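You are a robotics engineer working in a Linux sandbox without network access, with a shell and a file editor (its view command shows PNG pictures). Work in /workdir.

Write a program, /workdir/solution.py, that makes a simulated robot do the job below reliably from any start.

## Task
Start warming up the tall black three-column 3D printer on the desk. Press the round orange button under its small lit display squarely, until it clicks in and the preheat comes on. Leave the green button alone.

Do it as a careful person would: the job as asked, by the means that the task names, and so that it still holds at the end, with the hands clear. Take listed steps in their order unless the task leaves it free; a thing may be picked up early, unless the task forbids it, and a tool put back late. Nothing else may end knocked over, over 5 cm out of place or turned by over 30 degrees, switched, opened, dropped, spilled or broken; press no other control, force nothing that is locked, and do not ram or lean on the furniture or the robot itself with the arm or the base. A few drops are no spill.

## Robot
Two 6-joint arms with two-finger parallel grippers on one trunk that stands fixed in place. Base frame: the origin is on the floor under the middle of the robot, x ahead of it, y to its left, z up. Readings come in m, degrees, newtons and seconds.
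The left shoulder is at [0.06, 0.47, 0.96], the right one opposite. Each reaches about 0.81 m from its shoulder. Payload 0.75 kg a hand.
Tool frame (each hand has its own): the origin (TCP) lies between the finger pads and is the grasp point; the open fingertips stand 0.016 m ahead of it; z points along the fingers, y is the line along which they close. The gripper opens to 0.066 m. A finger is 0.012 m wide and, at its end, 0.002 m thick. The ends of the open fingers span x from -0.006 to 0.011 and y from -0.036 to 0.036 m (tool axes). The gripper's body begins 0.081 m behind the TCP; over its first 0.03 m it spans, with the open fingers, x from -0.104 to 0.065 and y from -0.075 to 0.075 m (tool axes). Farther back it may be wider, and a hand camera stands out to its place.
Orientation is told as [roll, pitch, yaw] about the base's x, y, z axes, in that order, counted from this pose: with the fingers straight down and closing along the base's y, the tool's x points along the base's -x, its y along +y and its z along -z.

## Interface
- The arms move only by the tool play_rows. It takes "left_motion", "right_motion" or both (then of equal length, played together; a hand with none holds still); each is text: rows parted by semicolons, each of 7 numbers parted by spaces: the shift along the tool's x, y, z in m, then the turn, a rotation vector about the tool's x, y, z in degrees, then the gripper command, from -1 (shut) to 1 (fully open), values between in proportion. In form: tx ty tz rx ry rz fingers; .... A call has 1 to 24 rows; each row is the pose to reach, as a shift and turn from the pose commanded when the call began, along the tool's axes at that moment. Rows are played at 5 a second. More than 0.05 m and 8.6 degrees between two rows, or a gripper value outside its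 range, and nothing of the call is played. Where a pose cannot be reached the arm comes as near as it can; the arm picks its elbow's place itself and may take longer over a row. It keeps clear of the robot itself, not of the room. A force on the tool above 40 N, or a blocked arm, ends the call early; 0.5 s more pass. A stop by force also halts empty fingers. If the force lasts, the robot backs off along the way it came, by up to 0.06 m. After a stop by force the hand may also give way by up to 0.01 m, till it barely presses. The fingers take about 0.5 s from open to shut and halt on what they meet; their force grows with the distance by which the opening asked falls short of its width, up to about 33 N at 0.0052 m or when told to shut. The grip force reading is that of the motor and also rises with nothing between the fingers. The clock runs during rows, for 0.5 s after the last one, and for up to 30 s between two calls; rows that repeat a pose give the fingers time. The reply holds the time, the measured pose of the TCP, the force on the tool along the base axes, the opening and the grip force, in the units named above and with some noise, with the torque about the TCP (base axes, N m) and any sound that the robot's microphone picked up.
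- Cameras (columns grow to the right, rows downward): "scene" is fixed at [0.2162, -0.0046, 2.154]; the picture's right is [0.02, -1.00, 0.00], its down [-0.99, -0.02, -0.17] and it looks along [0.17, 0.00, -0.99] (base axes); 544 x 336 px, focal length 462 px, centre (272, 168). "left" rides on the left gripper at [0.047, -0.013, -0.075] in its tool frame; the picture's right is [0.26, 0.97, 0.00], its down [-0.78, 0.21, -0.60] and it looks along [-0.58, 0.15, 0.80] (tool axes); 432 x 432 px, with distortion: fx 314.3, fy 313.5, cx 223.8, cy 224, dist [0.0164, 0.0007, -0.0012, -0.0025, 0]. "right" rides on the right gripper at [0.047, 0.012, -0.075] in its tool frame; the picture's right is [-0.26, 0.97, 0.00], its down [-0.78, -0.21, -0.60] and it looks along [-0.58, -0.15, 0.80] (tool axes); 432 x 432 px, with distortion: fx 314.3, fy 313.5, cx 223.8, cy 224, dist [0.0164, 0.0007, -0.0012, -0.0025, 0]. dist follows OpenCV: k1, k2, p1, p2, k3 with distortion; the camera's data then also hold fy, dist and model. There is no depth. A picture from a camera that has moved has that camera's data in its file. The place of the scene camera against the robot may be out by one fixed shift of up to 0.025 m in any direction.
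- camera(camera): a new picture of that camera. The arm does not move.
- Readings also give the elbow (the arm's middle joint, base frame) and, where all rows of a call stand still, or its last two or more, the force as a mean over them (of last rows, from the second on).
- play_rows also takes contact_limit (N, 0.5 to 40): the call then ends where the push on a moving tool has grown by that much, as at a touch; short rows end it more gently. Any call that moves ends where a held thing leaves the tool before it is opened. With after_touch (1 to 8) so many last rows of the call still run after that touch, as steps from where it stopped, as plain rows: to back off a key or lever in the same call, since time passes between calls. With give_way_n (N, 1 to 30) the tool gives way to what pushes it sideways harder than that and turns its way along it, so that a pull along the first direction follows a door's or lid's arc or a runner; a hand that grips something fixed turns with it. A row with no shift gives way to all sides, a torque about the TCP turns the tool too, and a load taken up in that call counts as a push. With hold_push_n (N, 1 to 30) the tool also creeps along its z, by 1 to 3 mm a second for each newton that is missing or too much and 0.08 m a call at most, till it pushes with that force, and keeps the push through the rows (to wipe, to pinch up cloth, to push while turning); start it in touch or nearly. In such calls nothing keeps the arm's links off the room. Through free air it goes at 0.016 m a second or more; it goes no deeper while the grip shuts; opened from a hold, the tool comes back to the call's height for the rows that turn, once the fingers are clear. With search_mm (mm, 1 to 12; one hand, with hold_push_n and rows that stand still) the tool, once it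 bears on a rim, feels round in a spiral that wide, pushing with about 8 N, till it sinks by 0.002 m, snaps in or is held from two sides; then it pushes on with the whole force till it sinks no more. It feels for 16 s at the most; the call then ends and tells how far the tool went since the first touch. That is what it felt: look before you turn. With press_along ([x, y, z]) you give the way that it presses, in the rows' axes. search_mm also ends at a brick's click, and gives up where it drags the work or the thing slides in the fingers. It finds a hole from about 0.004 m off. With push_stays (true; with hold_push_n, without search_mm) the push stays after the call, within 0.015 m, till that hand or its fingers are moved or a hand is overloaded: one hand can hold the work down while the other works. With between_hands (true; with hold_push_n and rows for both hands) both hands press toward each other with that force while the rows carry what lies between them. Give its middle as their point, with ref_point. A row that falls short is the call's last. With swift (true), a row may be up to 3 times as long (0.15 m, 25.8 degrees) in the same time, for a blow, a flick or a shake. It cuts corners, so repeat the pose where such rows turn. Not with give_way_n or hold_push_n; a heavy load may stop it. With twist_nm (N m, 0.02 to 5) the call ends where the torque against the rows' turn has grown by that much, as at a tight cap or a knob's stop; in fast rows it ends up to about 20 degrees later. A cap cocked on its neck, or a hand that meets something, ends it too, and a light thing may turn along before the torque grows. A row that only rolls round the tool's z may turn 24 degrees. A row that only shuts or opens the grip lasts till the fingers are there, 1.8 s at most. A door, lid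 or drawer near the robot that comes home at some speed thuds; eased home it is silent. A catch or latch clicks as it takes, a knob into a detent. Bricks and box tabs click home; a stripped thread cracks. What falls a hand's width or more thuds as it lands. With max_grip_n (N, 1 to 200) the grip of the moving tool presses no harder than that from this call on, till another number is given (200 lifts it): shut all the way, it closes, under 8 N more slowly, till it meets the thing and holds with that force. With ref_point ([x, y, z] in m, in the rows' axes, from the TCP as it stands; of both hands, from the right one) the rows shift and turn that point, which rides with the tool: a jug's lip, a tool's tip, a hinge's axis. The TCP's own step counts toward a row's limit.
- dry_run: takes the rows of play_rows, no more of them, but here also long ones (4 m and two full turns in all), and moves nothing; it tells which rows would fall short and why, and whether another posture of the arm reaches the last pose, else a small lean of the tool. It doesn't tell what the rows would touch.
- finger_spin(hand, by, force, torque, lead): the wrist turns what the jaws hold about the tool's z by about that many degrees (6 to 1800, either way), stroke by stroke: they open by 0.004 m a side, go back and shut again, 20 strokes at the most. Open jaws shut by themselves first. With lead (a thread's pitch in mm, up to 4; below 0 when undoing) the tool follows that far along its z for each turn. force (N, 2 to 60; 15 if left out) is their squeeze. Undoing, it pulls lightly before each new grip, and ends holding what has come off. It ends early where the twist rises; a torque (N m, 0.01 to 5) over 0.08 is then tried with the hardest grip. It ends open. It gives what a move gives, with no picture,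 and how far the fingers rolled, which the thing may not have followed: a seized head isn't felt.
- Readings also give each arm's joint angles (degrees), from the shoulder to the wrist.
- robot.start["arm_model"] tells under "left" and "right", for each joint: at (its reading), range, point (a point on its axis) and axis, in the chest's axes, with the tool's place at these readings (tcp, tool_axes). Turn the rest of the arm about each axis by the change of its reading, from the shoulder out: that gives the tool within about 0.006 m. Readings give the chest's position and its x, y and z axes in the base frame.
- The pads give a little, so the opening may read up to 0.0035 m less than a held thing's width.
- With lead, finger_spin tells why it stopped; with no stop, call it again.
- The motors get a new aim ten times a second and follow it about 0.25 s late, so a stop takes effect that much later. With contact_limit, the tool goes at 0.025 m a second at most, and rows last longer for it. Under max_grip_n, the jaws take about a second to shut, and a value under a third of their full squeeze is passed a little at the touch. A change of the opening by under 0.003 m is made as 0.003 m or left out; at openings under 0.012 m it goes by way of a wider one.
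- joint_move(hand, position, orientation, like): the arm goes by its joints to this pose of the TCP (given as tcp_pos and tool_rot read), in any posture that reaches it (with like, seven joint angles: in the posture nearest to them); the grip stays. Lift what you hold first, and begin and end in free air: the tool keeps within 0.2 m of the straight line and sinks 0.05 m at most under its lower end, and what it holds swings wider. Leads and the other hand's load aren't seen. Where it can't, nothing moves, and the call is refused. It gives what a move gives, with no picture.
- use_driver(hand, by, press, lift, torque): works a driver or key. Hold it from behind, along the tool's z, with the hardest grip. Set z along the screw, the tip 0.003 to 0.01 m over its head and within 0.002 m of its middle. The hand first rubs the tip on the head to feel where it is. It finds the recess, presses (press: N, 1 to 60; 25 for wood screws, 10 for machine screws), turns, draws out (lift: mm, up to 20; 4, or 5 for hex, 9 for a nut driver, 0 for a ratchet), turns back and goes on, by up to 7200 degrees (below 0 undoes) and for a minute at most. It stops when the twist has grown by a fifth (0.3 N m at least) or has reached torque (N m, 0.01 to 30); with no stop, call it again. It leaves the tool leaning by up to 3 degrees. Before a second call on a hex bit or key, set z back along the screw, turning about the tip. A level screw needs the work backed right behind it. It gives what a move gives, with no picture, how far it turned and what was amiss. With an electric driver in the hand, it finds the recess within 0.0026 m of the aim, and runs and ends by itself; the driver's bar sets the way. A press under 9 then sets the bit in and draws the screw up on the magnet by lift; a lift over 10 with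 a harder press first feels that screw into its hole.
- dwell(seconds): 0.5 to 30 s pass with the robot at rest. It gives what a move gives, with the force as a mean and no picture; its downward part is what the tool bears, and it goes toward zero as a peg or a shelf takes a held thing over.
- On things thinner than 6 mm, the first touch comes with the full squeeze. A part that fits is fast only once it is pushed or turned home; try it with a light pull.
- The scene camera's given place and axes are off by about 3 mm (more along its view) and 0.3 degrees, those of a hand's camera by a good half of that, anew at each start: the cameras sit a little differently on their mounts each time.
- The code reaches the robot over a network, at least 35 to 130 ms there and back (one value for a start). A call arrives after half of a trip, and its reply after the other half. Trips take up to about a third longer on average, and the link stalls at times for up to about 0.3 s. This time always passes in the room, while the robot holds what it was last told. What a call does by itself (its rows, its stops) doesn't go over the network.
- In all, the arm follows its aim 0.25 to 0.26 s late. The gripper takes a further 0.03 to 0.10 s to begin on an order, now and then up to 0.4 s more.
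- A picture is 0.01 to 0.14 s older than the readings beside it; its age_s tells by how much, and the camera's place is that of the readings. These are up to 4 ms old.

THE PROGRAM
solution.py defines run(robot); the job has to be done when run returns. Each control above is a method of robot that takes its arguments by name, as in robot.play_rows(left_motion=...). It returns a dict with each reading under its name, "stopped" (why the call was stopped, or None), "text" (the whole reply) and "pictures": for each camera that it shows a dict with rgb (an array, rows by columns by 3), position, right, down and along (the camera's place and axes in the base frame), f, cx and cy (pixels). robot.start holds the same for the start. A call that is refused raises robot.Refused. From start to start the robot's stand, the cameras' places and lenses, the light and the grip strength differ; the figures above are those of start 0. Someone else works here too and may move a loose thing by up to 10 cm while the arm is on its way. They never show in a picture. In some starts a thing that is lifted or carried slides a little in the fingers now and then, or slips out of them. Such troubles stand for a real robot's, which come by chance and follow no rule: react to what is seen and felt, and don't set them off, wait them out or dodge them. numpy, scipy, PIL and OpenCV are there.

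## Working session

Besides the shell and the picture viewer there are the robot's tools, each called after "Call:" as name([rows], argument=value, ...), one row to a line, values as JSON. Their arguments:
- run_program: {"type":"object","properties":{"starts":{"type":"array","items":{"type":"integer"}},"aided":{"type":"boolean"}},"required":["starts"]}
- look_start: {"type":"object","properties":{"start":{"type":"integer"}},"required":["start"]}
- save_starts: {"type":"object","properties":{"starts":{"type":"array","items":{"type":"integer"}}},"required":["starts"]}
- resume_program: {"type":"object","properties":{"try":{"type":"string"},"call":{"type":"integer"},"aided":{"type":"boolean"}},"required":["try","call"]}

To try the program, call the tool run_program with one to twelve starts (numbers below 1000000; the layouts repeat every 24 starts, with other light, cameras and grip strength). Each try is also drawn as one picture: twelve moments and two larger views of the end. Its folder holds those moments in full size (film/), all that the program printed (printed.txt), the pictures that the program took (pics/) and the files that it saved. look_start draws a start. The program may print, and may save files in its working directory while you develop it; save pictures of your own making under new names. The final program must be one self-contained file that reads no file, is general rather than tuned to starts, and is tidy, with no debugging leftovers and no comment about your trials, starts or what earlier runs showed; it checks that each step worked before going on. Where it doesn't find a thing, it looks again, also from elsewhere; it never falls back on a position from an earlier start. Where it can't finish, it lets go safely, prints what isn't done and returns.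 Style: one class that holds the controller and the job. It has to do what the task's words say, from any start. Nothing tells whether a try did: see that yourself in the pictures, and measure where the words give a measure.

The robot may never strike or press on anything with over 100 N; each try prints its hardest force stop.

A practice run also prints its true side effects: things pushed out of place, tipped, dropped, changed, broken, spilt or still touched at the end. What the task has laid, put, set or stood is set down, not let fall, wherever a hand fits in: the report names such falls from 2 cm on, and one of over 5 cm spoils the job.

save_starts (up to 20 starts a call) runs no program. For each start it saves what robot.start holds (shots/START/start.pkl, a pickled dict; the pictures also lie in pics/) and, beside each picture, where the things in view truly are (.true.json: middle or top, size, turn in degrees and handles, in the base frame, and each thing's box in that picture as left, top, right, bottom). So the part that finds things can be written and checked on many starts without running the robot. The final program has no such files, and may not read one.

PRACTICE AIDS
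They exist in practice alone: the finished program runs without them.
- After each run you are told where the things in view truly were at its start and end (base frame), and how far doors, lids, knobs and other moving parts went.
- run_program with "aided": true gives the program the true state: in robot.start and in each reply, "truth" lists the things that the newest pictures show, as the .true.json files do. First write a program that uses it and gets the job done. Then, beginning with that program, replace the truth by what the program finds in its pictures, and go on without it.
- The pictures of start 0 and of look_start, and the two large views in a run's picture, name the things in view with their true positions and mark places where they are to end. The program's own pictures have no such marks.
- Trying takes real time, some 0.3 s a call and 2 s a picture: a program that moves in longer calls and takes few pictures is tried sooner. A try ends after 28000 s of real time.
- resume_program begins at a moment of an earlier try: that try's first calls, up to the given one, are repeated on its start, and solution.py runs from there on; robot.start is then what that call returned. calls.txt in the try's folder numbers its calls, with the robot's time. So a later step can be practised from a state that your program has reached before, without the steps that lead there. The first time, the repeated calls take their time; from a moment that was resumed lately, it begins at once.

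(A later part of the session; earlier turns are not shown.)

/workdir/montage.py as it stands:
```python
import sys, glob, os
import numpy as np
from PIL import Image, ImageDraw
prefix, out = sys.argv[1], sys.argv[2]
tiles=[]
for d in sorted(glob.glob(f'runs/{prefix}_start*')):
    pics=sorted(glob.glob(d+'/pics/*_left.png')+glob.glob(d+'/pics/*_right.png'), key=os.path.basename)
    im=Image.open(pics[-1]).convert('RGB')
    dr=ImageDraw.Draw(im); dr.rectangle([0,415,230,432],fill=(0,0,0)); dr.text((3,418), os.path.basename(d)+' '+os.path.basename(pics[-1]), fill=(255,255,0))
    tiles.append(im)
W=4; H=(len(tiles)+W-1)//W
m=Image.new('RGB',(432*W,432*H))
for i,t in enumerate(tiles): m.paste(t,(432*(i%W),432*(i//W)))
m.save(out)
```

View /workdir/m021.png

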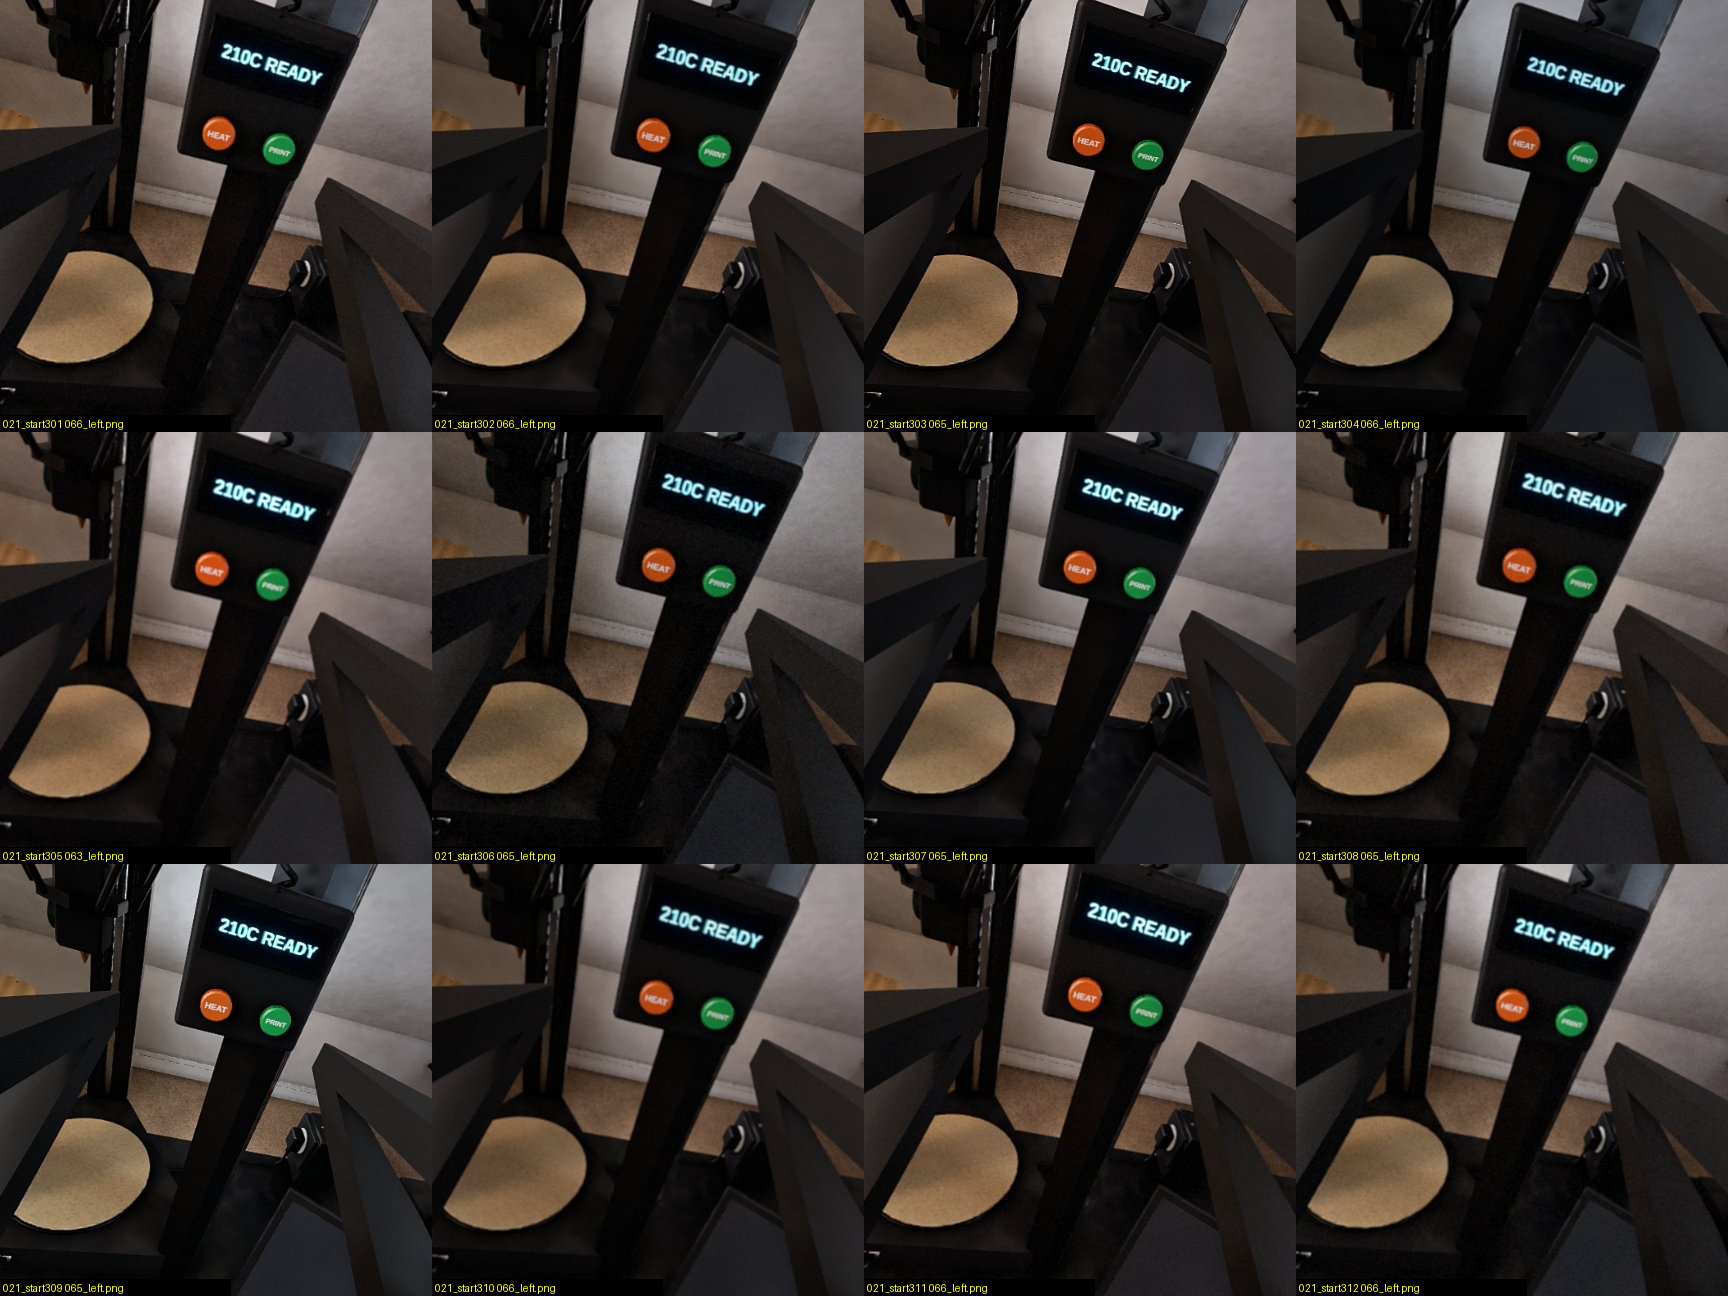

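View /workdir/runs/021_start312/film.png

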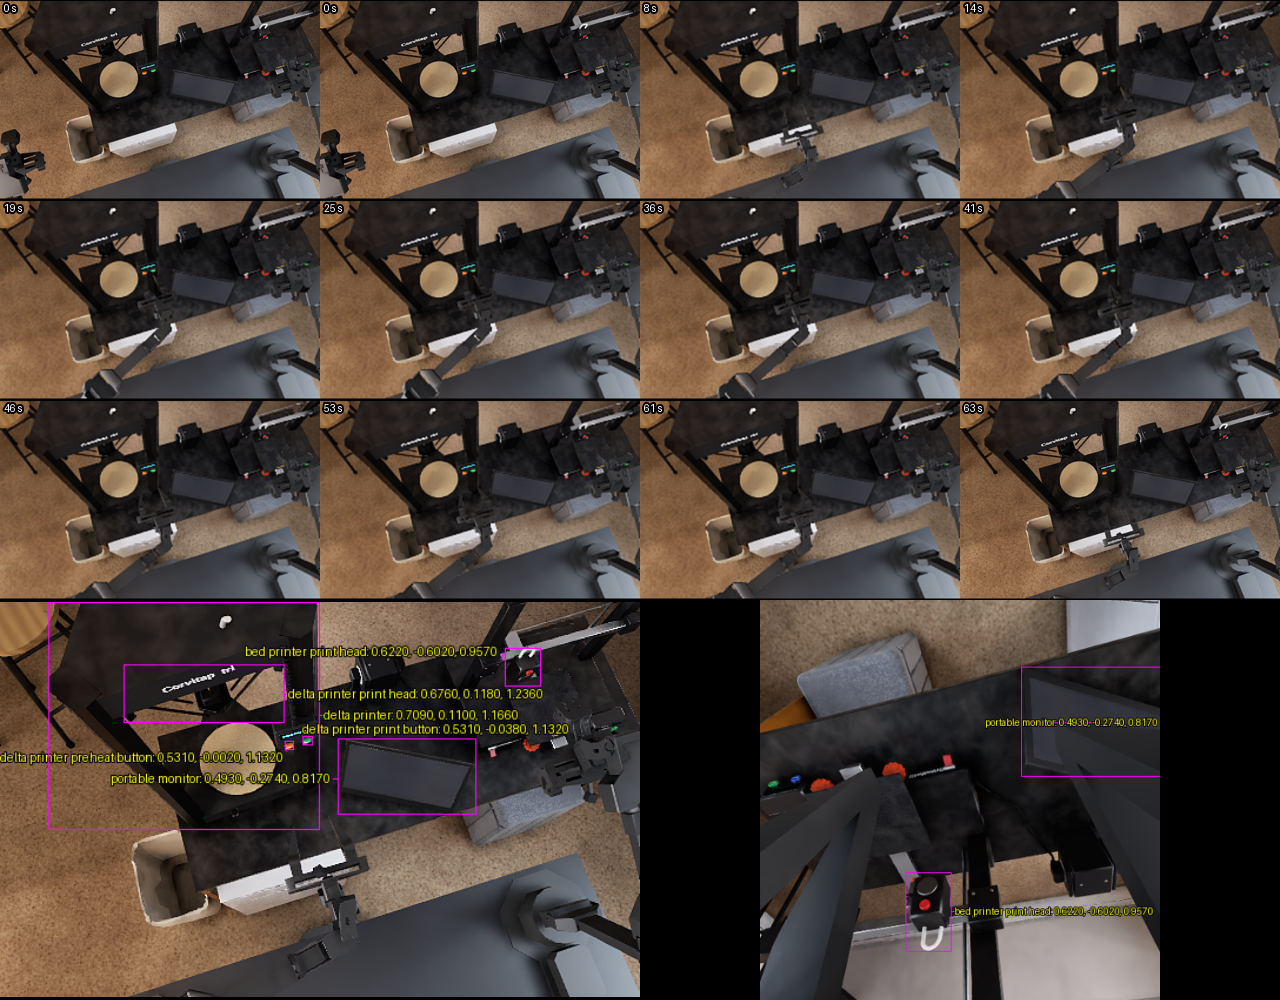

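Call:
run_program(starts=[480,483,486,489,492,504,481,484,487,490,493,505])

```text
start 480: the program ran to its end; ended at 61 s after 57 calls; force stops 0; side effects: none; picture: runs/022_start480/film.png
truly, at the start (base frame, m): delta printer preheat button middle [0.531, -0.002, 1.132], slid to -0.0 (shut 0.0, open 0.003); bed printer print head middle [0.622, -0.602, 0.957], slid to 0.0 (shut 0.0, open 0.22); portable monitor middle [0.493, -0.274, 0.817], turned -119.0 degrees
truly, at the end (base frame, m): delta printer preheat button middle [0.531, -0.002, 1.132], slid to -0.0 (shut 0.0, open 0.003); delta printer print button middle [0.531, -0.038, 1.132], slid to -0.0 (shut 0.0, open 0.003); delta printer middle [0.709, 0.11, 1.166], turned -180.0 degrees; delta printer print head middle [0.676, 0.118, 1.236], slid to 0.0001 (shut 0.0, open 0.297); bed printer print head middle [0.622, -0.602, 0.957], slid to 0.0 (shut 0.0, open 0.22); portable monitor middle [0.493, -0.274, 0.817], turned -119.0 degrees
truly, parts that move: delta printer preheat button slides from 0 (shut) to 3 (open) mm: -0 at the start, -0 to 3 on the way, -0 at the end; bed printer print head slides from 0 (shut) to 220 (open) mm: 0 at the start, 0 to 0 on the way, 0 at the end; delta printer print button slides from 0 (shut) to 3 (open) mm: -0 at the start, -0 to -0 on the way, -0 at the end; delta printer print head slides from 0 (shut) to 297 (open) mm: 0.1 at the start, 0.1 to 0.1 on the way, 0.1 at the end; delta printer power switch turns from -24 (shut) to 24 (open) degrees: 24 at the start, 24 to 24 on the way, 24 at the end
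Done: the button clicked, and the display shows the printer hot.

start 483: the program ran to its end; ended at 72 s after 74 calls; force stops 0; side effects: none; picture: runs/022_start483/film.png
truly, at the start (base frame, m): delta printer preheat button middle [0.531, -0.002, 1.132], slid to -0.0 (shut 0.0, open 0.003); bed printer print head middle [0.622, -0.602, 0.957], slid to 0.0 (shut 0.0, open 0.22); portable monitor middle [0.493, -0.274, 0.817], turned -119.0 degrees
truly, at the end (base frame, m): delta printer preheat button middle [0.531, -0.002, 1.132], slid to -0.0 (shut 0.0, open 0.003); delta printer print button middle [0.531, -0.038, 1.132], slid to -0.0 (shut 0.0, open 0.003); delta printer middle [0.709, 0.11, 1.166], turned -180.0 degrees; delta printer print head middle [0.676, 0.118, 1.236], slid to 0.0001 (shut 0.0, open 0.297); bed printer print head middle [0.622, -0.602, 0.957], slid to 0.0 (shut 0.0, open 0.22); portable monitor middle [0.493, -0.274, 0.817], turned -119.0 degrees
truly, parts that move: delta printer preheat button slides from 0 (shut) to 3 (open) mm: -0 at the start, -0 to 3 on the way, -0 at the end; bed printer print head slides from 0 (shut) to 220 (open) mm: 0 at the start, 0 to 0 on the way, 0 at the end; delta printer print button slides from 0 (shut) to 3 (open) mm: -0 at the start, -0 to -0 on the way, -0 at the end; delta printer print head slides from 0 (shut) to 297 (open) mm: 0.1 at the start, 0.1 to 0.1 on the way, 0.1 at the end; delta printer power switch turns from -24 (shut) to 24 (open) degrees: 24 at the start, 24 to 24 on the way, 24 at the end
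Done: the button clicked, and the display shows the printer hot.

start 486: the program ran to its end; ended at 60 s after 57 calls; force stops 0; side effects: none; picture: runs/022_start486/film.png
truly, at the start (base frame, m): delta printer preheat button middle [0.531, -0.002, 1.132], slid to -0.0 (shut 0.0, open 0.003); bed printer print head middle [0.622, -0.602, 0.957], slid to 0.0 (shut 0.0, open 0.22); portable monitor middle [0.493, -0.274, 0.817], turned -119.0 degrees
truly, at the end (base frame, m): delta printer preheat button middle [0.531, -0.002, 1.132], slid to -0.0 (shut 0.0, open 0.003); delta printer print button middle [0.531, -0.038, 1.132], slid to -0.0 (shut 0.0, open 0.003); delta printer middle [0.709, 0.11, 1.166], turned -180.0 degrees; delta printer print head middle [0.676, 0.118, 1.236], slid to 0.0001 (shut 0.0, open 0.297); bed printer print head middle [0.622, -0.602, 0.957], slid to 0.0 (shut 0.0, open 0.22); portable monitor middle [0.493, -0.274, 0.817], turned -119.0 degrees
truly, parts that move: delta printer preheat button slides from 0 (shut) to 3 (open) mm: -0 at the start, -0 to 2.8 on the way, -0 at the end; bed printer print head slides from 0 (shut) to 220 (open) mm: 0 at the start, 0 to 0 on the way, 0 at the end; delta printer print button slides from 0 (shut) to 3 (open) mm: -0 at the start, -0 to -0 on the way, -0 at the end; delta printer print head slides from 0 (shut) to 297 (open) mm: 0.1 at the start, 0.1 to 0.1 on the way, 0.1 at the end; delta printer power switch turns from -24 (shut) to 24 (open) degrees: 24 at the start, 24 to 24 on the way, 24 at the end
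Done: the button clicked, and the display shows the printer hot.

start 489: the program ran to its end; ended at 61 s after 57 calls; force stops 0; side effects: none; picture: runs/022_start489/film.png
truly, at the start (base frame, m): delta printer preheat button middle [0.531, -0.002, 1.132], slid to -0.0 (shut 0.0, open 0.003); bed printer print head middle [0.622, -0.602, 0.957], slid to 0.0 (shut 0.0, open 0.22); portable monitor middle [0.493, -0.274, 0.817], turned -119.0 degrees
truly, at the end (base frame, m): delta printer preheat button middle [0.531, -0.002, 1.132], slid to -0.0 (shut 0.0, open 0.003); delta printer print button middle [0.531, -0.038, 1.132], slid to -0.0 (shut 0.0, open 0.003); delta printer middle [0.709, 0.11, 1.166], turned -180.0 degrees; delta printer print head middle [0.676, 0.118, 1.236], slid to 0.0001 (shut 0.0, open 0.297); bed printer print head middle [0.622, -0.602, 0.957], slid to 0.0 (shut 0.0, open 0.22); portable monitor middle [0.493, -0.274, 0.817], turned -119.0 degrees
truly, parts that move: delta printer preheat button slides from 0 (shut) to 3 (open) mm: -0 at the start, -0 to 2.8 on the way, -0 at the end; bed printer print head slides from 0 (shut) to 220 (open) mm: 0 at the start, 0 to 0 on the way, 0 at the end; delta printer print button slides from 0 (shut) to 3 (open) mm: -0 at the start, -0 to -0 on the way, -0 at the end; delta printer print head slides from 0 (shut) to 297 (open) mm: 0.1 at the start, 0.1 to 0.1 on the way, 0.1 at the end; delta printer power switch turns from -24 (shut) to 24 (open) degrees: 24 at the start, 24 to 24 on the way, 24 at the end
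Done: the button clicked, and the display shows the printer hot.

start 492: the program ran to its end; ended at 60 s after 57 calls; force stops 0; side effects: none; picture: runs/022_start492/film.png
truly, at the start (base frame, m): delta printer preheat button middle [0.531, -0.002, 1.132], slid to -0.0 (shut 0.0, open 0.003); bed printer print head middle [0.622, -0.602, 0.957], slid to 0.0 (shut 0.0, open 0.22); portable monitor middle [0.493, -0.274, 0.817], turned -119.0 degrees
truly, at the end (base frame, m): delta printer preheat button middle [0.531, -0.002, 1.132], slid to -0.0 (shut 0.0, open 0.003); delta printer print button middle [0.531, -0.038, 1.132], slid to -0.0 (shut 0.0, open 0.003); delta printer middle [0.709, 0.11, 1.166], turned -180.0 degrees; delta printer print head middle [0.676, 0.118, 1.236], slid to 0.0001 (shut 0.0, open 0.297); bed printer print head middle [0.622, -0.602, 0.957], slid to 0.0 (shut 0.0, open 0.22); portable monitor middle [0.493, -0.274, 0.817], turned -119.0 degrees
truly, parts that move: delta printer preheat button slides from 0 (shut) to 3 (open) mm: -0 at the start, -0 to 3 on the way, -0 at the end; bed printer print head slides from 0 (shut) to 220 (open) mm: 0 at the start, 0 to 0 on the way, 0 at the end; delta printer print button slides from 0 (shut) to 3 (open) mm: -0 at the start, -0 to -0 on the way, -0 at the end; delta printer print head slides from 0 (shut) to 297 (open) mm: 0.1 at the start, 0.1 to 0.1 on the way, 0.1 at the end; delta printer power switch turns from -24 (shut) to 24 (open) degrees: 24 at the start, 24 to 24 on the way, 24 at the end
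Done: the button clicked, and the display shows the printer hot.

start 504: the program ran to its end; ended at 61 s after 57 calls; force stops 0; side effects: none; picture: runs/022_start504/film.png
truly, at the start (base frame, m): delta printer preheat button middle [0.531, -0.002, 1.132], slid to -0.0 (shut 0.0, open 0.003); bed printer print head middle [0.622, -0.602, 0.957], slid to 0.0 (shut 0.0, open 0.22); portable monitor middle [0.493, -0.274, 0.817], turned -119.0 degrees
truly, at the end (base frame, m): delta printer preheat button middle [0.531, -0.002, 1.132], slid to -0.0 (shut 0.0, open 0.003); delta printer print button middle [0.531, -0.038, 1.132], slid to -0.0 (shut 0.0, open 0.003); delta printer middle [0.709, 0.11, 1.166], turned -180.0 degrees; delta printer print head middle [0.676, 0.118, 1.236], slid to 0.0001 (shut 0.0, open 0.297); bed printer print head middle [0.622, -0.602, 0.957], slid to 0.0 (shut 0.0, open 0.22); portable monitor middle [0.493, -0.274, 0.817], turned -119.0 degrees
truly, parts that move: delta printer preheat button slides from 0 (shut) to 3 (open) mm: -0 at the start, -0 to 1.9 on the way, -0 at the end; bed printer print head slides from 0 (shut) to 220 (open) mm: 0 at the start, 0 to 0 on the way, 0 at the end; delta printer print button slides from 0 (shut) to 3 (open) mm: -0 at the start, -0 to -0 on the way, -0 at the end; delta printer print head slides from 0 (shut) to 297 (open) mm: 0.1 at the start, 0.1 to 0.1 on the way, 0.1 at the end; delta printer power switch turns from -24 (shut) to 24 (open) degrees: 24 at the start, 24 to 24 on the way, 24 at the end
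Done: the button clicked, and the display shows the printer hot.

start 481: the program ran to its end; ended at 64 s after 57 calls; force stops 0; side effects: none; picture: runs/022_start481/film.png
truly, at the start (base frame, m): delta printer preheat button middle [0.481, 0.048, 1.132], slid to -0.0 (shut 0.0, open 0.003); bed printer print head middle [0.572, -0.552, 0.957], slid to 0.0 (shut 0.0, open 0.22); bed printer gantry middle [0.604, -0.635, 0.965], slid to 0.0 (shut 0.0, open 0.1); bed printer left levelling wheel middle [0.432, -0.59, 0.774], turned to 120.0 degrees (shut 0.0, open 240.0); bed printer power switch middle [0.448, -0.495, 0.742], turned to -24.0 degrees (shut -24.0, open 24.0); delta printer middle [0.659, 0.16, 1.166], turned -180.0 degrees
truly, at the end (base frame, m): delta printer preheat button middle [0.481, 0.048, 1.132], slid to -0.0 (shut 0.0, open 0.003); delta printer print button middle [0.481, 0.012, 1.132], slid to -0.0 (shut 0.0, open 0.003); delta printer middle [0.659, 0.16, 1.166], turned -180.0 degrees; bed printer print head middle [0.572, -0.552, 0.957], slid to 0.0 (shut 0.0, open 0.22); delta printer print head middle [0.626, 0.168, 1.236], slid to 0.0001 (shut 0.0, open 0.297); bed printer gantry middle [0.604, -0.635, 0.965], slid to 0.0 (shut 0.0, open 0.1); bed printer left levelling wheel middle [0.432, -0.59, 0.774], turned to 120.0 degrees (shut 0.0, open 240.0); bed printer power switch middle [0.448, -0.495, 0.742], turned to -24.0 degrees (shut -24.0, open 24.0)
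truly, parts that move: delta printer preheat button slides from 0 (shut) to 3 (open) mm: -0 at the start, -0 to 3 on the way, -0 at the end; bed printer print head slides from 0 (shut) to 220 (open) mm: 0 at the start, 0 to 0 on the way, 0 at the end; bed printer gantry slides from 0 (shut) to 100 (open) mm: 0 at the start, 0 to 0 on the way, 0 at the end; bed printer left levelling wheel turns from 0 (shut) to 240 (open) degrees: 120 at the start, 120 to 120 on the way, 120 at the end; bed printer power switch turns from -24 (shut) to 24 (open) degrees: -24 at the start, -24 to -24 on the way, -24 at the end; delta printer print button slides from 0 (shut) to 3 (open) mm: -0 at the start, -0 to -0 on the way, -0 at the end; delta printer print head slides from 0 (shut) to 297 (open) mm: 0.1 at the start, 0.1 to 0.1 on the way, 0.1 at the end; delta printer power switch turns from -24 (shut) to 24 (open) degrees: 24 at the start, 24 to 24 on the way, 24 at the end
Done: the button clicked, and the display shows the printer hot.

start 484: the program ran to its end; ended at 60 s after 57 calls; force stops 0; side effects: none; picture: runs/022_start484/film.png
truly, at the start (base frame, m): bed printer print head middle [0.572, -0.552, 0.957], slid to 0.0 (shut 0.0, open 0.22); bed printer gantry middle [0.604, -0.635, 0.965], slid to 0.0 (shut 0.0, open 0.1); bed printer left levelling wheel middle [0.432, -0.59, 0.774], turned to 120.0 degrees (shut 0.0, open 240.0); bed printer power switch middle [0.448, -0.495, 0.742], turned to -24.0 degrees (shut -24.0, open 24.0); delta printer middle [0.659, 0.16, 1.166], turned -180.0 degrees; portable monitor middle [0.443, -0.224, 0.817], turned -119.0 degrees; delta printer print head middle [0.626, 0.168, 1.236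], slid to 0.0001 (shut 0.0, open 0.297)
truly, at the end (base frame, m): delta printer preheat button middle [0.481, 0.048, 1.132], slid to -0.0 (shut 0.0, open 0.003); delta printer print button middle [0.481, 0.012, 1.132], slid to -0.0 (shut 0.0, open 0.003); delta printer middle [0.659, 0.16, 1.166], turned -180.0 degrees; bed printer print head middle [0.572, -0.552, 0.957], slid to 0.0 (shut 0.0, open 0.22); delta printer print head middle [0.626, 0.168, 1.236], slid to 0.0001 (shut 0.0, open 0.297); bed printer gantry middle [0.604, -0.635, 0.965], slid to 0.0 (shut 0.0, open 0.1); bed printer left levelling wheel middle [0.432, -0.59, 0.774], turned to 120.0 degrees (shut 0.0, open 240.0); bed printer power switch middle [0.448, -0.495, 0.742], turned to -24.0 degrees (shut -24.0, open 24.0); portable monitor middle [0.443, -0.224, 0.817], turned -119.0 degrees
truly, parts that move: bed printer print head slides from 0 (shut) to 220 (open) mm: 0 at the start, 0 to 0 on the way, 0 at the end; bed printer gantry slides from 0 (shut) to 100 (open) mm: 0 at the start, 0 to 0 on the way, 0 at the end; bed printer left levelling wheel turns from 0 (shut) to 240 (open) degrees: 120 at the start, 120 to 120 on the way, 120 at the end; bed printer power switch turns from -24 (shut) to 24 (open) degrees: -24 at the start, -24 to -24 on the way, -24 at the end; delta printer print head slides from 0 (shut) to 297 (open) mm: 0.1 at the start, 0.1 to 0.1 on the way, 0.1 at the end; delta printer print button slides from 0 (shut) to 3 (open) mm: -0 at the start, -0 to -0 on the way, -0 at the end; delta printer preheat button slides from 0 (shut) to 3 (open) mm: -0 at the start, -0 to 3 on the way, -0 at the end; delta printer power switch turns from -24 (shut) to 24 (open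) degrees: 24 at the start, 24 to 24 on the way, 24 at the end
Done: the button clicked, and the display shows the printer hot.

start 487: the program ran to its end; ended at 60 s after 57 calls; force stops 0; side effects: none; picture: runs/022_start487/film.png
truly, at the start (base frame, m): delta printer preheat button middle [0.481, 0.048, 1.132], slid to -0.0 (shut 0.0, open 0.003); bed printer print head middle [0.572, -0.552, 0.957], slid to 0.0 (shut 0.0, open 0.22); bed printer gantry middle [0.604, -0.635, 0.965], slid to 0.0 (shut 0.0, open 0.1); bed printer left levelling wheel middle [0.432, -0.59, 0.774], turned to 120.0 degrees (shut 0.0, open 240.0); bed printer power switch middle [0.448, -0.495, 0.742], turned to -24.0 degrees (shut -24.0, open 24.0); portable monitor middle [0.443, -0.224, 0.817], turned -119.0 degrees; delta printer middle [0.659, 0.16, 1.166], turned -180.0 degrees
truly, at the end (base frame, m): delta printer preheat button middle [0.481, 0.048, 1.132], slid to -0.0 (shut 0.0, open 0.003); delta printer print button middle [0.481, 0.012, 1.132], slid to -0.0 (shut 0.0, open 0.003); delta printer middle [0.659, 0.16, 1.166], turned -180.0 degrees; bed printer print head middle [0.572, -0.552, 0.957], slid to 0.0 (shut 0.0, open 0.22); delta printer print head middle [0.626, 0.168, 1.236], slid to 0.0001 (shut 0.0, open 0.297); bed printer gantry middle [0.604, -0.635, 0.965], slid to 0.0 (shut 0.0, open 0.1); bed printer left levelling wheel middle [0.432, -0.59, 0.774], turned to 120.0 degrees (shut 0.0, open 240.0); bed printer power switch middle [0.448, -0.495, 0.742], turned to -24.0 degrees (shut -24.0, open 24.0); portable monitor middle [0.443, -0.224, 0.817], turned -119.0 degrees
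truly, parts that move: delta printer preheat button slides from 0 (shut) to 3 (open) mm: -0 at the start, -0 to 3 on the way, -0 at the end; bed printer print head slides from 0 (shut) to 220 (open) mm: 0 at the start, 0 to 0 on the way, 0 at the end; bed printer gantry slides from 0 (shut) to 100 (open) mm: 0 at the start, 0 to 0 on the way, 0 at the end; bed printer left levelling wheel turns from 0 (shut) to 240 (open) degrees: 120 at the start, 120 to 120 on the way, 120 at the end; bed printer power switch turns from -24 (shut) to 24 (open) degrees: -24 at the start, -24 to -24 on the way, -24 at the end; delta printer print button slides from 0 (shut) to 3 (open) mm: -0 at the start, -0 to -0 on the way, -0 at the end; delta printer print head slides from 0 (shut) to 297 (open) mm: 0.1 at the start, 0.1 to 0.1 on the way, 0.1 at the end; delta printer power switch turns from -24 (shut) to 24 (open) degrees: 24 at the start, 24 to 24 on the way, 24 at the end
Done: the button clicked, and the display shows the printer hot.

start 490: the program ran to its end; ended at 60 s after 57 calls; force stops 0; side effects: none; picture: runs/022_start490/film.png
truly, at the start (base frame, m): delta printer preheat button middle [0.481, 0.048, 1.132], slid to -0.0 (shut 0.0, open 0.003); bed printer print head middle [0.572, -0.552, 0.957], slid to 0.0 (shut 0.0, open 0.22); bed printer gantry middle [0.604, -0.635, 0.965], slid to 0.0 (shut 0.0, open 0.1); bed printer left levelling wheel middle [0.432, -0.59, 0.774], turned to 120.0 degrees (shut 0.0, open 240.0); bed printer power switch middle [0.448, -0.495, 0.742], turned to -24.0 degrees (shut -24.0, open 24.0); delta printer middle [0.659, 0.16, 1.166], turned -180.0 degrees
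truly, at the end (base frame, m): delta printer preheat button middle [0.481, 0.048, 1.132], slid to -0.0 (shut 0.0, open 0.003); delta printer print button middle [0.481, 0.012, 1.132], slid to -0.0 (shut 0.0, open 0.003); delta printer middle [0.659, 0.16, 1.166], turned -180.0 degrees; bed printer print head middle [0.572, -0.552, 0.957], slid to 0.0 (shut 0.0, open 0.22); delta printer print head middle [0.626, 0.168, 1.236], slid to 0.0001 (shut 0.0, open 0.297); bed printer gantry middle [0.604, -0.635, 0.965], slid to 0.0 (shut 0.0, open 0.1); bed printer left levelling wheel middle [0.432, -0.59, 0.774], turned to 120.0 degrees (shut 0.0, open 240.0); bed printer power switch middle [0.448, -0.495, 0.742], turned to -24.0 degrees (shut -24.0, open 24.0)
truly, parts that move: delta printer preheat button slides from 0 (shut) to 3 (open) mm: -0 at the start, -0 to 3 on the way, -0 at the end; bed printer print head slides from 0 (shut) to 220 (open) mm: 0 at the start, 0 to 0 on the way, 0 at the end; bed printer gantry slides from 0 (shut) to 100 (open) mm: 0 at the start, 0 to 0 on the way, 0 at the end; bed printer left levelling wheel turns from 0 (shut) to 240 (open) degrees: 120 at the start, 120 to 120 on the way, 120 at the end; bed printer power switch turns from -24 (shut) to 24 (open) degrees: -24 at the start, -24 to -24 on the way, -24 at the end; delta printer print button slides from 0 (shut) to 3 (open) mm: -0 at the start, -0 to -0 on the way, -0 at the end; delta printer print head slides from 0 (shut) to 297 (open) mm: 0.1 at the start, 0.1 to 0.1 on the way, 0.1 at the end; delta printer power switch turns from -24 (shut) to 24 (open) degrees: 24 at the start, 24 to 24 on the way, 24 at the end
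Done: the button clicked, and the display shows the printer hot.

start 493: the program ran to its end; ended at 62 s after 60 calls; force stops 0; side effects: none; picture: runs/022_start493/film.png
truly, at the start (base frame, m): delta printer preheat button middle [0.481, 0.048, 1.132], slid to -0.0 (shut 0.0, open 0.003); bed printer print head middle [0.572, -0.552, 0.957], slid to 0.0 (shut 0.0, open 0.22); bed printer gantry middle [0.604, -0.635, 0.965], slid to 0.0 (shut 0.0, open 0.1); bed printer left levelling wheel middle [0.432, -0.59, 0.774], turned to 120.0 degrees (shut 0.0, open 240.0); bed printer power switch middle [0.448, -0.495, 0.742], turned to -24.0 degrees (shut -24.0, open 24.0); delta printer middle [0.659, 0.16, 1.166], turned -180.0 degrees; portable monitor middle [0.443, -0.224, 0.817], turned -119.0 degrees
truly, at the end (base frame, m): delta printer preheat button middle [0.481, 0.048, 1.132], slid to -0.0 (shut 0.0, open 0.003); delta printer print button middle [0.481, 0.012, 1.132], slid to -0.0 (shut 0.0, open 0.003); delta printer middle [0.659, 0.16, 1.166], turned -180.0 degrees; bed printer print head middle [0.572, -0.552, 0.957], slid to 0.0 (shut 0.0, open 0.22); delta printer print head middle [0.626, 0.168, 1.236], slid to 0.0001 (shut 0.0, open 0.297); bed printer gantry middle [0.604, -0.635, 0.965], slid to 0.0 (shut 0.0, open 0.1); bed printer left levelling wheel middle [0.432, -0.59, 0.774], turned to 120.0 degrees (shut 0.0, open 240.0); bed printer power switch middle [0.448, -0.495, 0.742], turned to -24.0 degrees (shut -24.0, open 24.0); portable monitor middle [0.443, -0.224, 0.817], turned -119.0 degrees
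truly, parts that move: delta printer preheat button slides from 0 (shut) to 3 (open) mm: -0 at the start, -0 to 3 on the way, -0 at the end; bed printer print head slides from 0 (shut) to 220 (open) mm: 0 at the start, 0 to 0 on the way, 0 at the end; bed printer gantry slides from 0 (shut) to 100 (open) mm: 0 at the start, 0 to 0 on the way, 0 at the end; bed printer left levelling wheel turns from 0 (shut) to 240 (open) degrees: 120 at the start, 120 to 120 on the way, 120 at the end; bed printer power switch turns from -24 (shut) to 24 (open) degrees: -24 at the start, -24 to -24 on the way, -24 at the end; delta printer print button slides from 0 (shut) to 3 (open) mm: -0 at the start, -0 to -0 on the way, -0 at the end; delta printer print head slides from 0 (shut) to 297 (open) mm: 0.1 at the start, 0.1 to 0.1 on the way, 0.1 at the end; delta printer power switch turns from -24 (shut) to 24 (open) degrees: 24 at the start, 24 to 24 on the way, 24 at the end
Done: the button clicked, and the display shows the printer hot.

start 505: the program ran to its end; ended at 61 s after 57 calls; force stops 0; side effects: none; picture: runs/022_start505/film.png
truly, at the start (base frame, m): delta printer preheat button middle [0.481, 0.048, 1.132], slid to -0.0 (shut 0.0, open 0.003); bed printer print head middle [0.572, -0.552, 0.957], slid to 0.0 (shut 0.0, open 0.22); bed printer gantry middle [0.604, -0.635, 0.965], slid to 0.0 (shut 0.0, open 0.1); bed printer left levelling wheel middle [0.432, -0.59, 0.774], turned to 120.0 degrees (shut 0.0, open 240.0); bed printer power switch middle [0.448, -0.495, 0.742], turned to -24.0 degrees (shut -24.0, open 24.0); delta printer middle [0.659, 0.16, 1.166], turned -180.0 degrees
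truly, at the end (base frame, m): delta printer preheat button middle [0.481, 0.048, 1.132], slid to -0.0 (shut 0.0, open 0.003); delta printer print button middle [0.481, 0.012, 1.132], slid to -0.0 (shut 0.0, open 0.003); delta printer middle [0.659, 0.16, 1.166], turned -180.0 degrees; bed printer print head middle [0.572, -0.552, 0.957], slid to 0.0 (shut 0.0, open 0.22); delta printer print head middle [0.626, 0.168, 1.236], slid to 0.0001 (shut 0.0, open 0.297); bed printer gantry middle [0.604, -0.635, 0.965], slid to 0.0 (shut 0.0, open 0.1); bed printer left levelling wheel middle [0.432, -0.59, 0.774], turned to 120.0 degrees (shut 0.0, open 240.0); bed printer power switch middle [0.448, -0.495, 0.742], turned to -24.0 degrees (shut -24.0, open 24.0)
truly, parts that move: delta printer preheat button slides from 0 (shut) to 3 (open) mm: -0 at the start, -0 to 2.8 on the way, -0 at the end; bed printer print head slides from 0 (shut) to 220 (open) mm: 0 at the start, 0 to 0 on the way, 0 at the end; bed printer gantry slides from 0 (shut) to 100 (open) mm: 0 at the start, 0 to 0 on the way, 0 at the end; bed printer left levelling wheel turns from 0 (shut) to 240 (open) degrees: 120 at the start, 120 to 120 on the way, 120 at the end; bed printer power switch turns from -24 (shut) to 24 (open) degrees: -24 at the start, -24 to -24 on the way, -24 at the end; delta printer print button slides from 0 (shut) to 3 (open) mm: -0 at the start, -0 to -0 on the way, -0 at the end; delta printer print head slides from 0 (shut) to 297 (open) mm: 0.1 at the start, 0.1 to 0.1 on the way, 0.1 at the end; delta printer power switch turns from -24 (shut) to 24 (open) degrees: 24 at the start, 24 to 24 on the way, 24 at the end
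Done: the button clicked, and the display shows the printer hot.
```

```bash
cd /workdir && python3 montage.py 022 m022.png; for s in 504 483 493; do echo == $s; cat runs/022_start$s/calls.txt | awk '{printf "%s:%s:%s ", $1,$2,$4}'; echo; ls runs/022_start$s/pics/*.png | xargs -n1 basename | tr '\n' ' '; echo; done; cat runs/022_start504/pics/05*_left.json | head -60
```

```text
== 504
1:0.1:camera 2:4.5:play_rows 3:7.9:play_rows 4:8.0:camera 5:9.2:play_rows 6:9.3:camera 7:10.5:play_rows 8:10.6:camera 9:11.9:play_rows 10:11.9:camera 11:13.2:play_rows 12:13.2:camera 13:14.5:play_rows 14:14.6:camera 15:15.8:play_rows 16:15.9:camera 17:16.9:play_rows 18:17.0:camera 19:18.1:play_rows 20:18.1:camera 21:19.3:dwell 22:20.4:dwell 23:21.5:dwell 24:22.5:dwell 25:23.6:dwell 26:25.8:play_rows 27:27.3:play_rows 28:27.4:camera 29:28.6:play_rows 30:28.7:camera 31:29.9:play_rows 32:30.0:camera 33:31.3:play_rows 34:31.3:camera 35:32.6:play_rows 36:32.6:camera 37:33.9:play_rows 38:34.0:camera 39:35.0:play_rows 40:35.1:camera 41:36.2:play_rows 42:36.2:camera 43:37.3:play_rows 44:38.7:play_rows 45:40.1:play_rows 46:40.1:camera 47:43.8:dwell 48:43.9:camera 49:47.5:dwell 50:47.6:camera 51:51.3:dwell 52:51.3:camera 53:55.0:dwell 54:55.0:camera 55:58.7:dwell 56:58.8:camera 57:60.6:play_rows 
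000_left.png 000_right.png 000_scene.png 001_scene.png 005_left.png 007_left.png 009_left.png 011_left.png 014_left.png 016_left.png 018_left.png 020_left.png 022_left.png 032_left.png 034_left.png 036_left.png 039_left.png 041_left.png 043_left.png 045_left.png 047_left.png 052_left.png 055_left.png 057_left.png 060_left.png 062_left.png 065_left.png 
== 483
1:0.0:camera 2:4.5:play_rows 3:7.9:play_rows 4:7.9:camera 5:9.3:play_rows 6:9.4:camera 7:10.6:play_rows 8:10.7:camera 9:11.9:play_rows 10:11.9:camera 11:13.2:play_rows 12:13.2:camera 13:14.4:play_rows 14:14.5:camera 15:15.7:play_rows 16:15.8:camera 17:16.8:play_rows 18:16.8:camera 19:17.9:play_rows 20:17.9:camera 21:20.4:play_rows 22:22.0:play_rows 23:22.0:camera 24:23.3:play_rows 25:23.3:camera 26:24.5:play_rows 27:24.6:camera 28:25.8:play_rows 29:25.8:camera 30:27.1:play_rows 31:27.1:camera 32:28.3:play_rows 33:28.4:camera 34:29.4:play_rows 35:29.4:camera 36:30.5:play_rows 37:30.5:camera 38:31.7:dwell 39:32.8:dwell 40:33.8:dwell 41:34.9:dwell 42:35.9:dwell 43:38.2:play_rows 44:39.8:play_rows 45:39.8:camera 46:41.1:play_rows 47:41.1:camera 48:42.3:play_rows 49:42.4:camera 50:43.6:play_rows 51:43.7:camera 52:44.9:play_rows 53:44.9:camera 54:46.2:play_rows 55:46.2:camera 56:47.3:play_rows 57:47.3:camera 58:48.4:play_rows 59:48.4:camera 60:49.5:play_rows 61:50.9:play_rows 62:52.2:play_rows 63:52.3:camera 64:55.9:dwell 65:56.0:camera 66:59.6:dwell 67:59.6:camera 68:63.2:dwell 69:63.3:camera 70:66.9:dwell 71:67.0:camera 72:70.6:dwell 73:70.6:camera 74:72.5:play_rows 
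000_left.png 000_right.png 000_scene.png 001_scene.png 005_left.png 007_left.png 009_left.png 011_left.png 014_left.png 016_left.png 018_left.png 020_left.png 022_left.png 026_left.png 028_left.png 030_left.png 033_left.png 035_left.png 037_left.png 039_left.png 041_left.png 051_left.png 053_left.png 055_left.png 058_left.png 060_left.png 062_left.png 064_left.png 066_left.png 071_left.png 074_left.png 076_left.png 079_left.png 081_left.png 084_left.png 
== 493
1:0.1:camera 2:4.5:play_rows 3:7.9:play_rows 4:8.0:camera 5:8.1:camera 6:9.3:play_rows 7:9.4:camera 8:10.8:play_rows 9:10.9:camera 10:12.1:play_rows 11:12.2:camera 12:13.4:play_rows 13:13.5:camera 14:14.8:play_rows 15:14.8:camera 16:16.1:play_rows 17:16.1:camera 18:17.4:play_rows 19:17.5:camera 20:18.5:play_rows 21:18.6:camera 22:19.6:play_rows 23:19.7:camera 24:20.9:dwell 25:22.0:dwell 26:23.1:dwell 27:24.1:dwell 28:25.2:dwell 29:27.6:play_rows 30:29.1:play_rows 31:29.2:camera 32:30.5:play_rows 33:30.5:camera 34:31.8:play_rows 35:31.9:camera 36:33.1:play_rows 37:33.2:camera 38:34.4:play_rows 39:34.6:camera 40:35.8:play_rows 41:35.9:camera 42:36.9:play_rows 43:37.0:camera 44:38.1:play_rows 45:38.1:camera 46:39.2:play_rows 47:40.6:play_rows 48:41.9:play_rows 49:42.0:camera 50:45.7:dwell 51:45.7:camera 52:49.4:dwell 53:49.4:camera 54:53.1:dwell 55:53.2:camera 56:56.8:dwell 57:56.9:camera 58:60.5:dwell 59:60.6:camera 60:62.4:play_rows 
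000_left.png 000_right.png 000_scene.png 001_scene.png 005_left.png 006_left.png 008_left.png 010_left.png 012_left.png 015_left.png 017_left.png 019_left.png 021_left.png 024_left.png 026_left.png 036_left.png 038_left.png 040_left.png 042_left.png 045_left.png 047_left.png 049_left.png 051_left.png 056_left.png 059_left.png 061_left.png 064_left.png 066_left.png 069_left.png 
{"position": [0.3613, 0.0149, 1.1944], "right": [-0.0189, -0.9671, 0.2537], "down": [-0.6233, -0.187, -0.7592], "along": [0.7817, -0.1725, -0.5993], "f": 314.3, "cx": 223.8, "cy": 224.0, "fy": 313.5, "dist": [0.0164, 0.0007, -0.0012, -0.0025, 0], "model": "radial", "age_s": 0.044}{"position": [0.3609, 0.0155, 1.1952], "right": [-0.0191, -0.967, 0.2539], "down": [-0.623, -0.1872, -0.7595], "along": [0.782, -0.1727, -0.5988], "f": 314.3, "cx": 223.8, "cy": 224.0, "fy": 313.5, "dist": [0.0164, 0.0007, -0.0012, -0.0025, 0], "model": "radial", "age_s": 0.023}{"position": [0.3605, 0.0158, 1.1958], "right": [-0.019, -0.9668, 0.2547], "down": [-0.6221, -0.1881, -0.76], "along": [0.7827, -0.1729, -0.598], "f": 314.3, "cx": 223.8, "cy": 224.0, "fy": 313.5, "dist": [0.0164, 0.0007, -0.0012, -0.0025, 0], "model": "radial", "age_s": 0.048}
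```

View /workdir/m022.png

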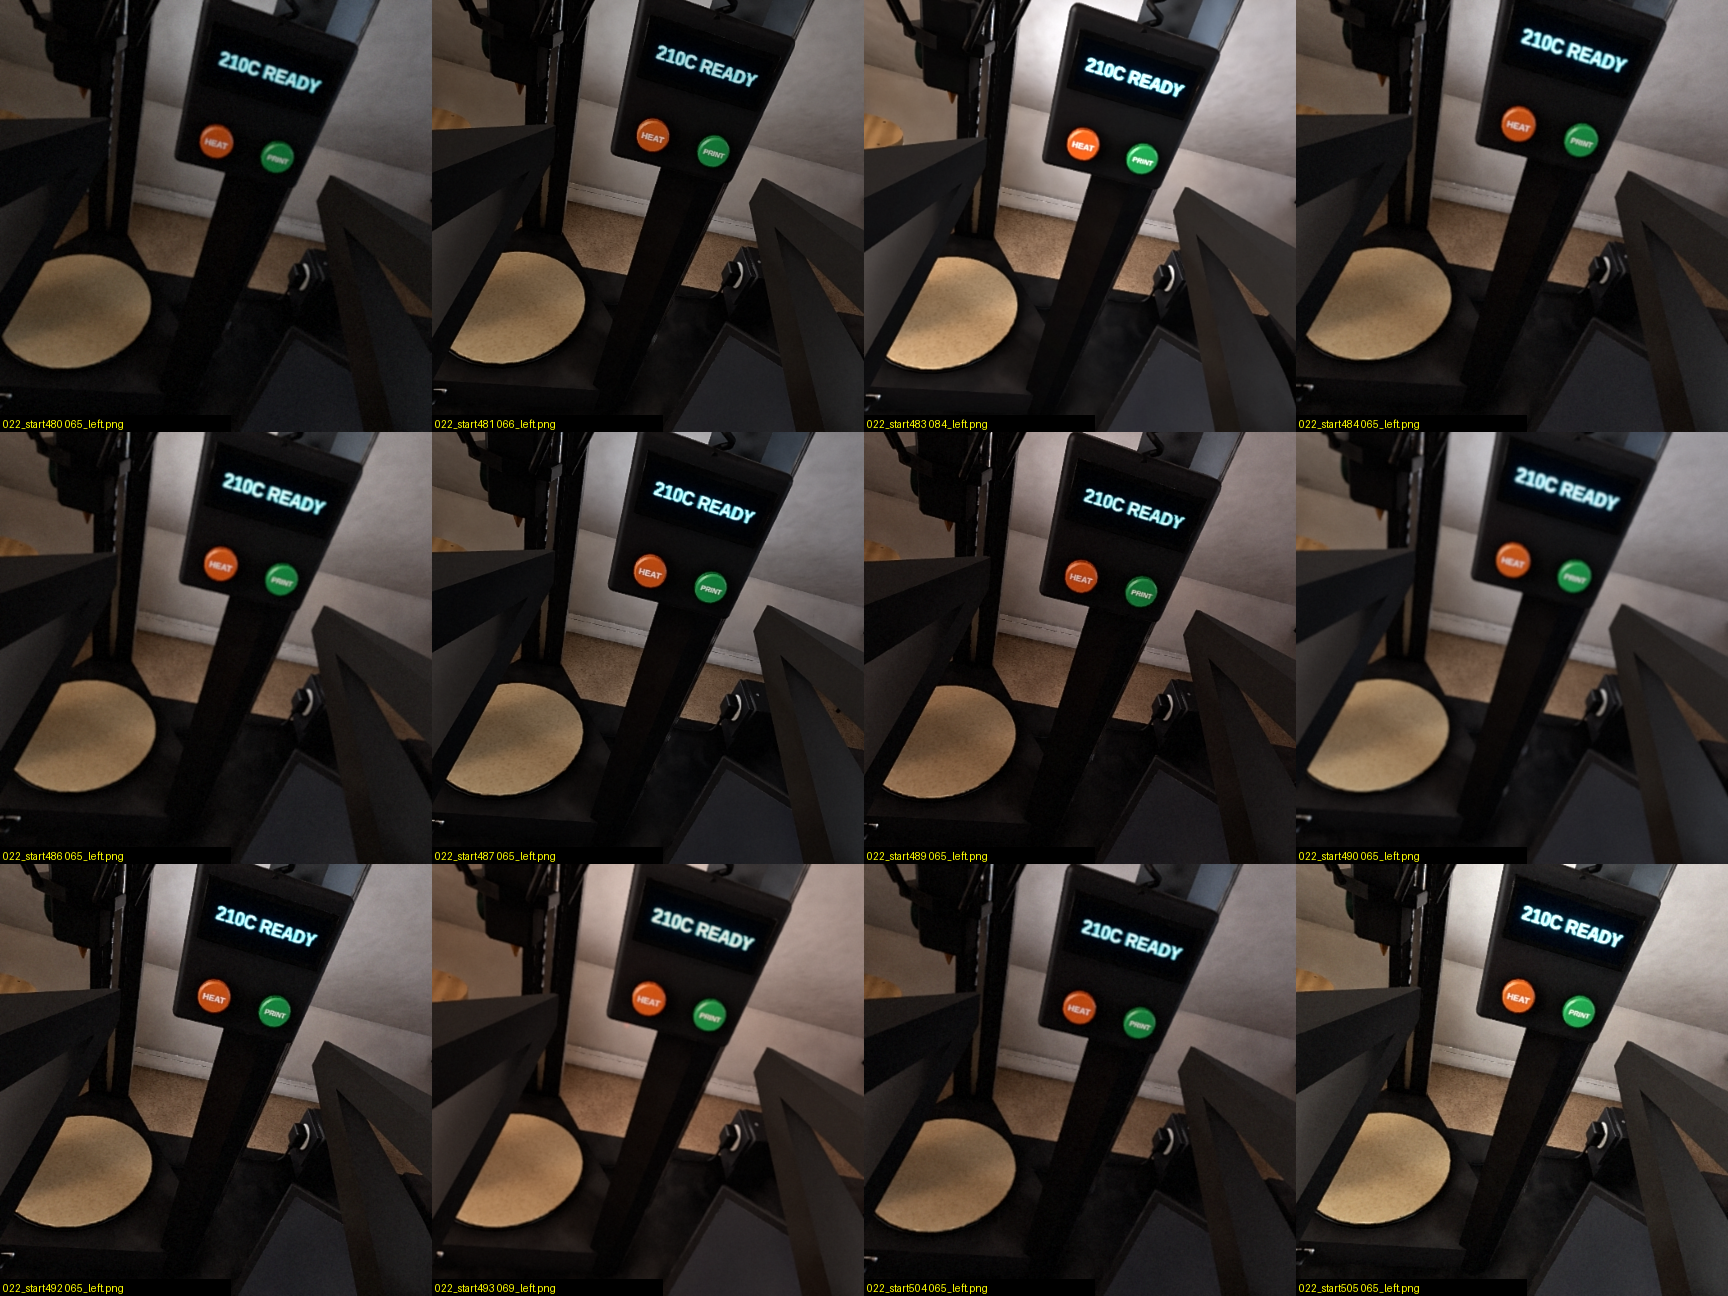

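```bash
cd /workdir && python3 - <<'EOF'
from PIL import Image, ImageDraw
items=[('504','022'),('504','047'),('504','052'),('480','047'),('483','022'),('483','041'),('483','066'),('493','005'),('493','006'),('493','008'),('493','026'),('493','051')]
m=Image.new('RGB',(432*4,432*3))
import os
for i,(s,n) in enumerate(items):
    p=f'runs/022_start{s}/pics/{n}_left.png'
    if not os.path.exists(p): print('no',p); continue
    im=Image.open(p).convert('RGB'); d=ImageDraw.Draw(im); d.rectangle([0,415,130,432],fill=(0,0,0)); d.text((3,418),f'{s} {n}',fill=(255,255,0))
    m.paste(im,(432*(i%4),432*(i//4)))
m.save('m022b.png')
EOF
```

```text
no runs/022_start480/pics/047_left.png
```

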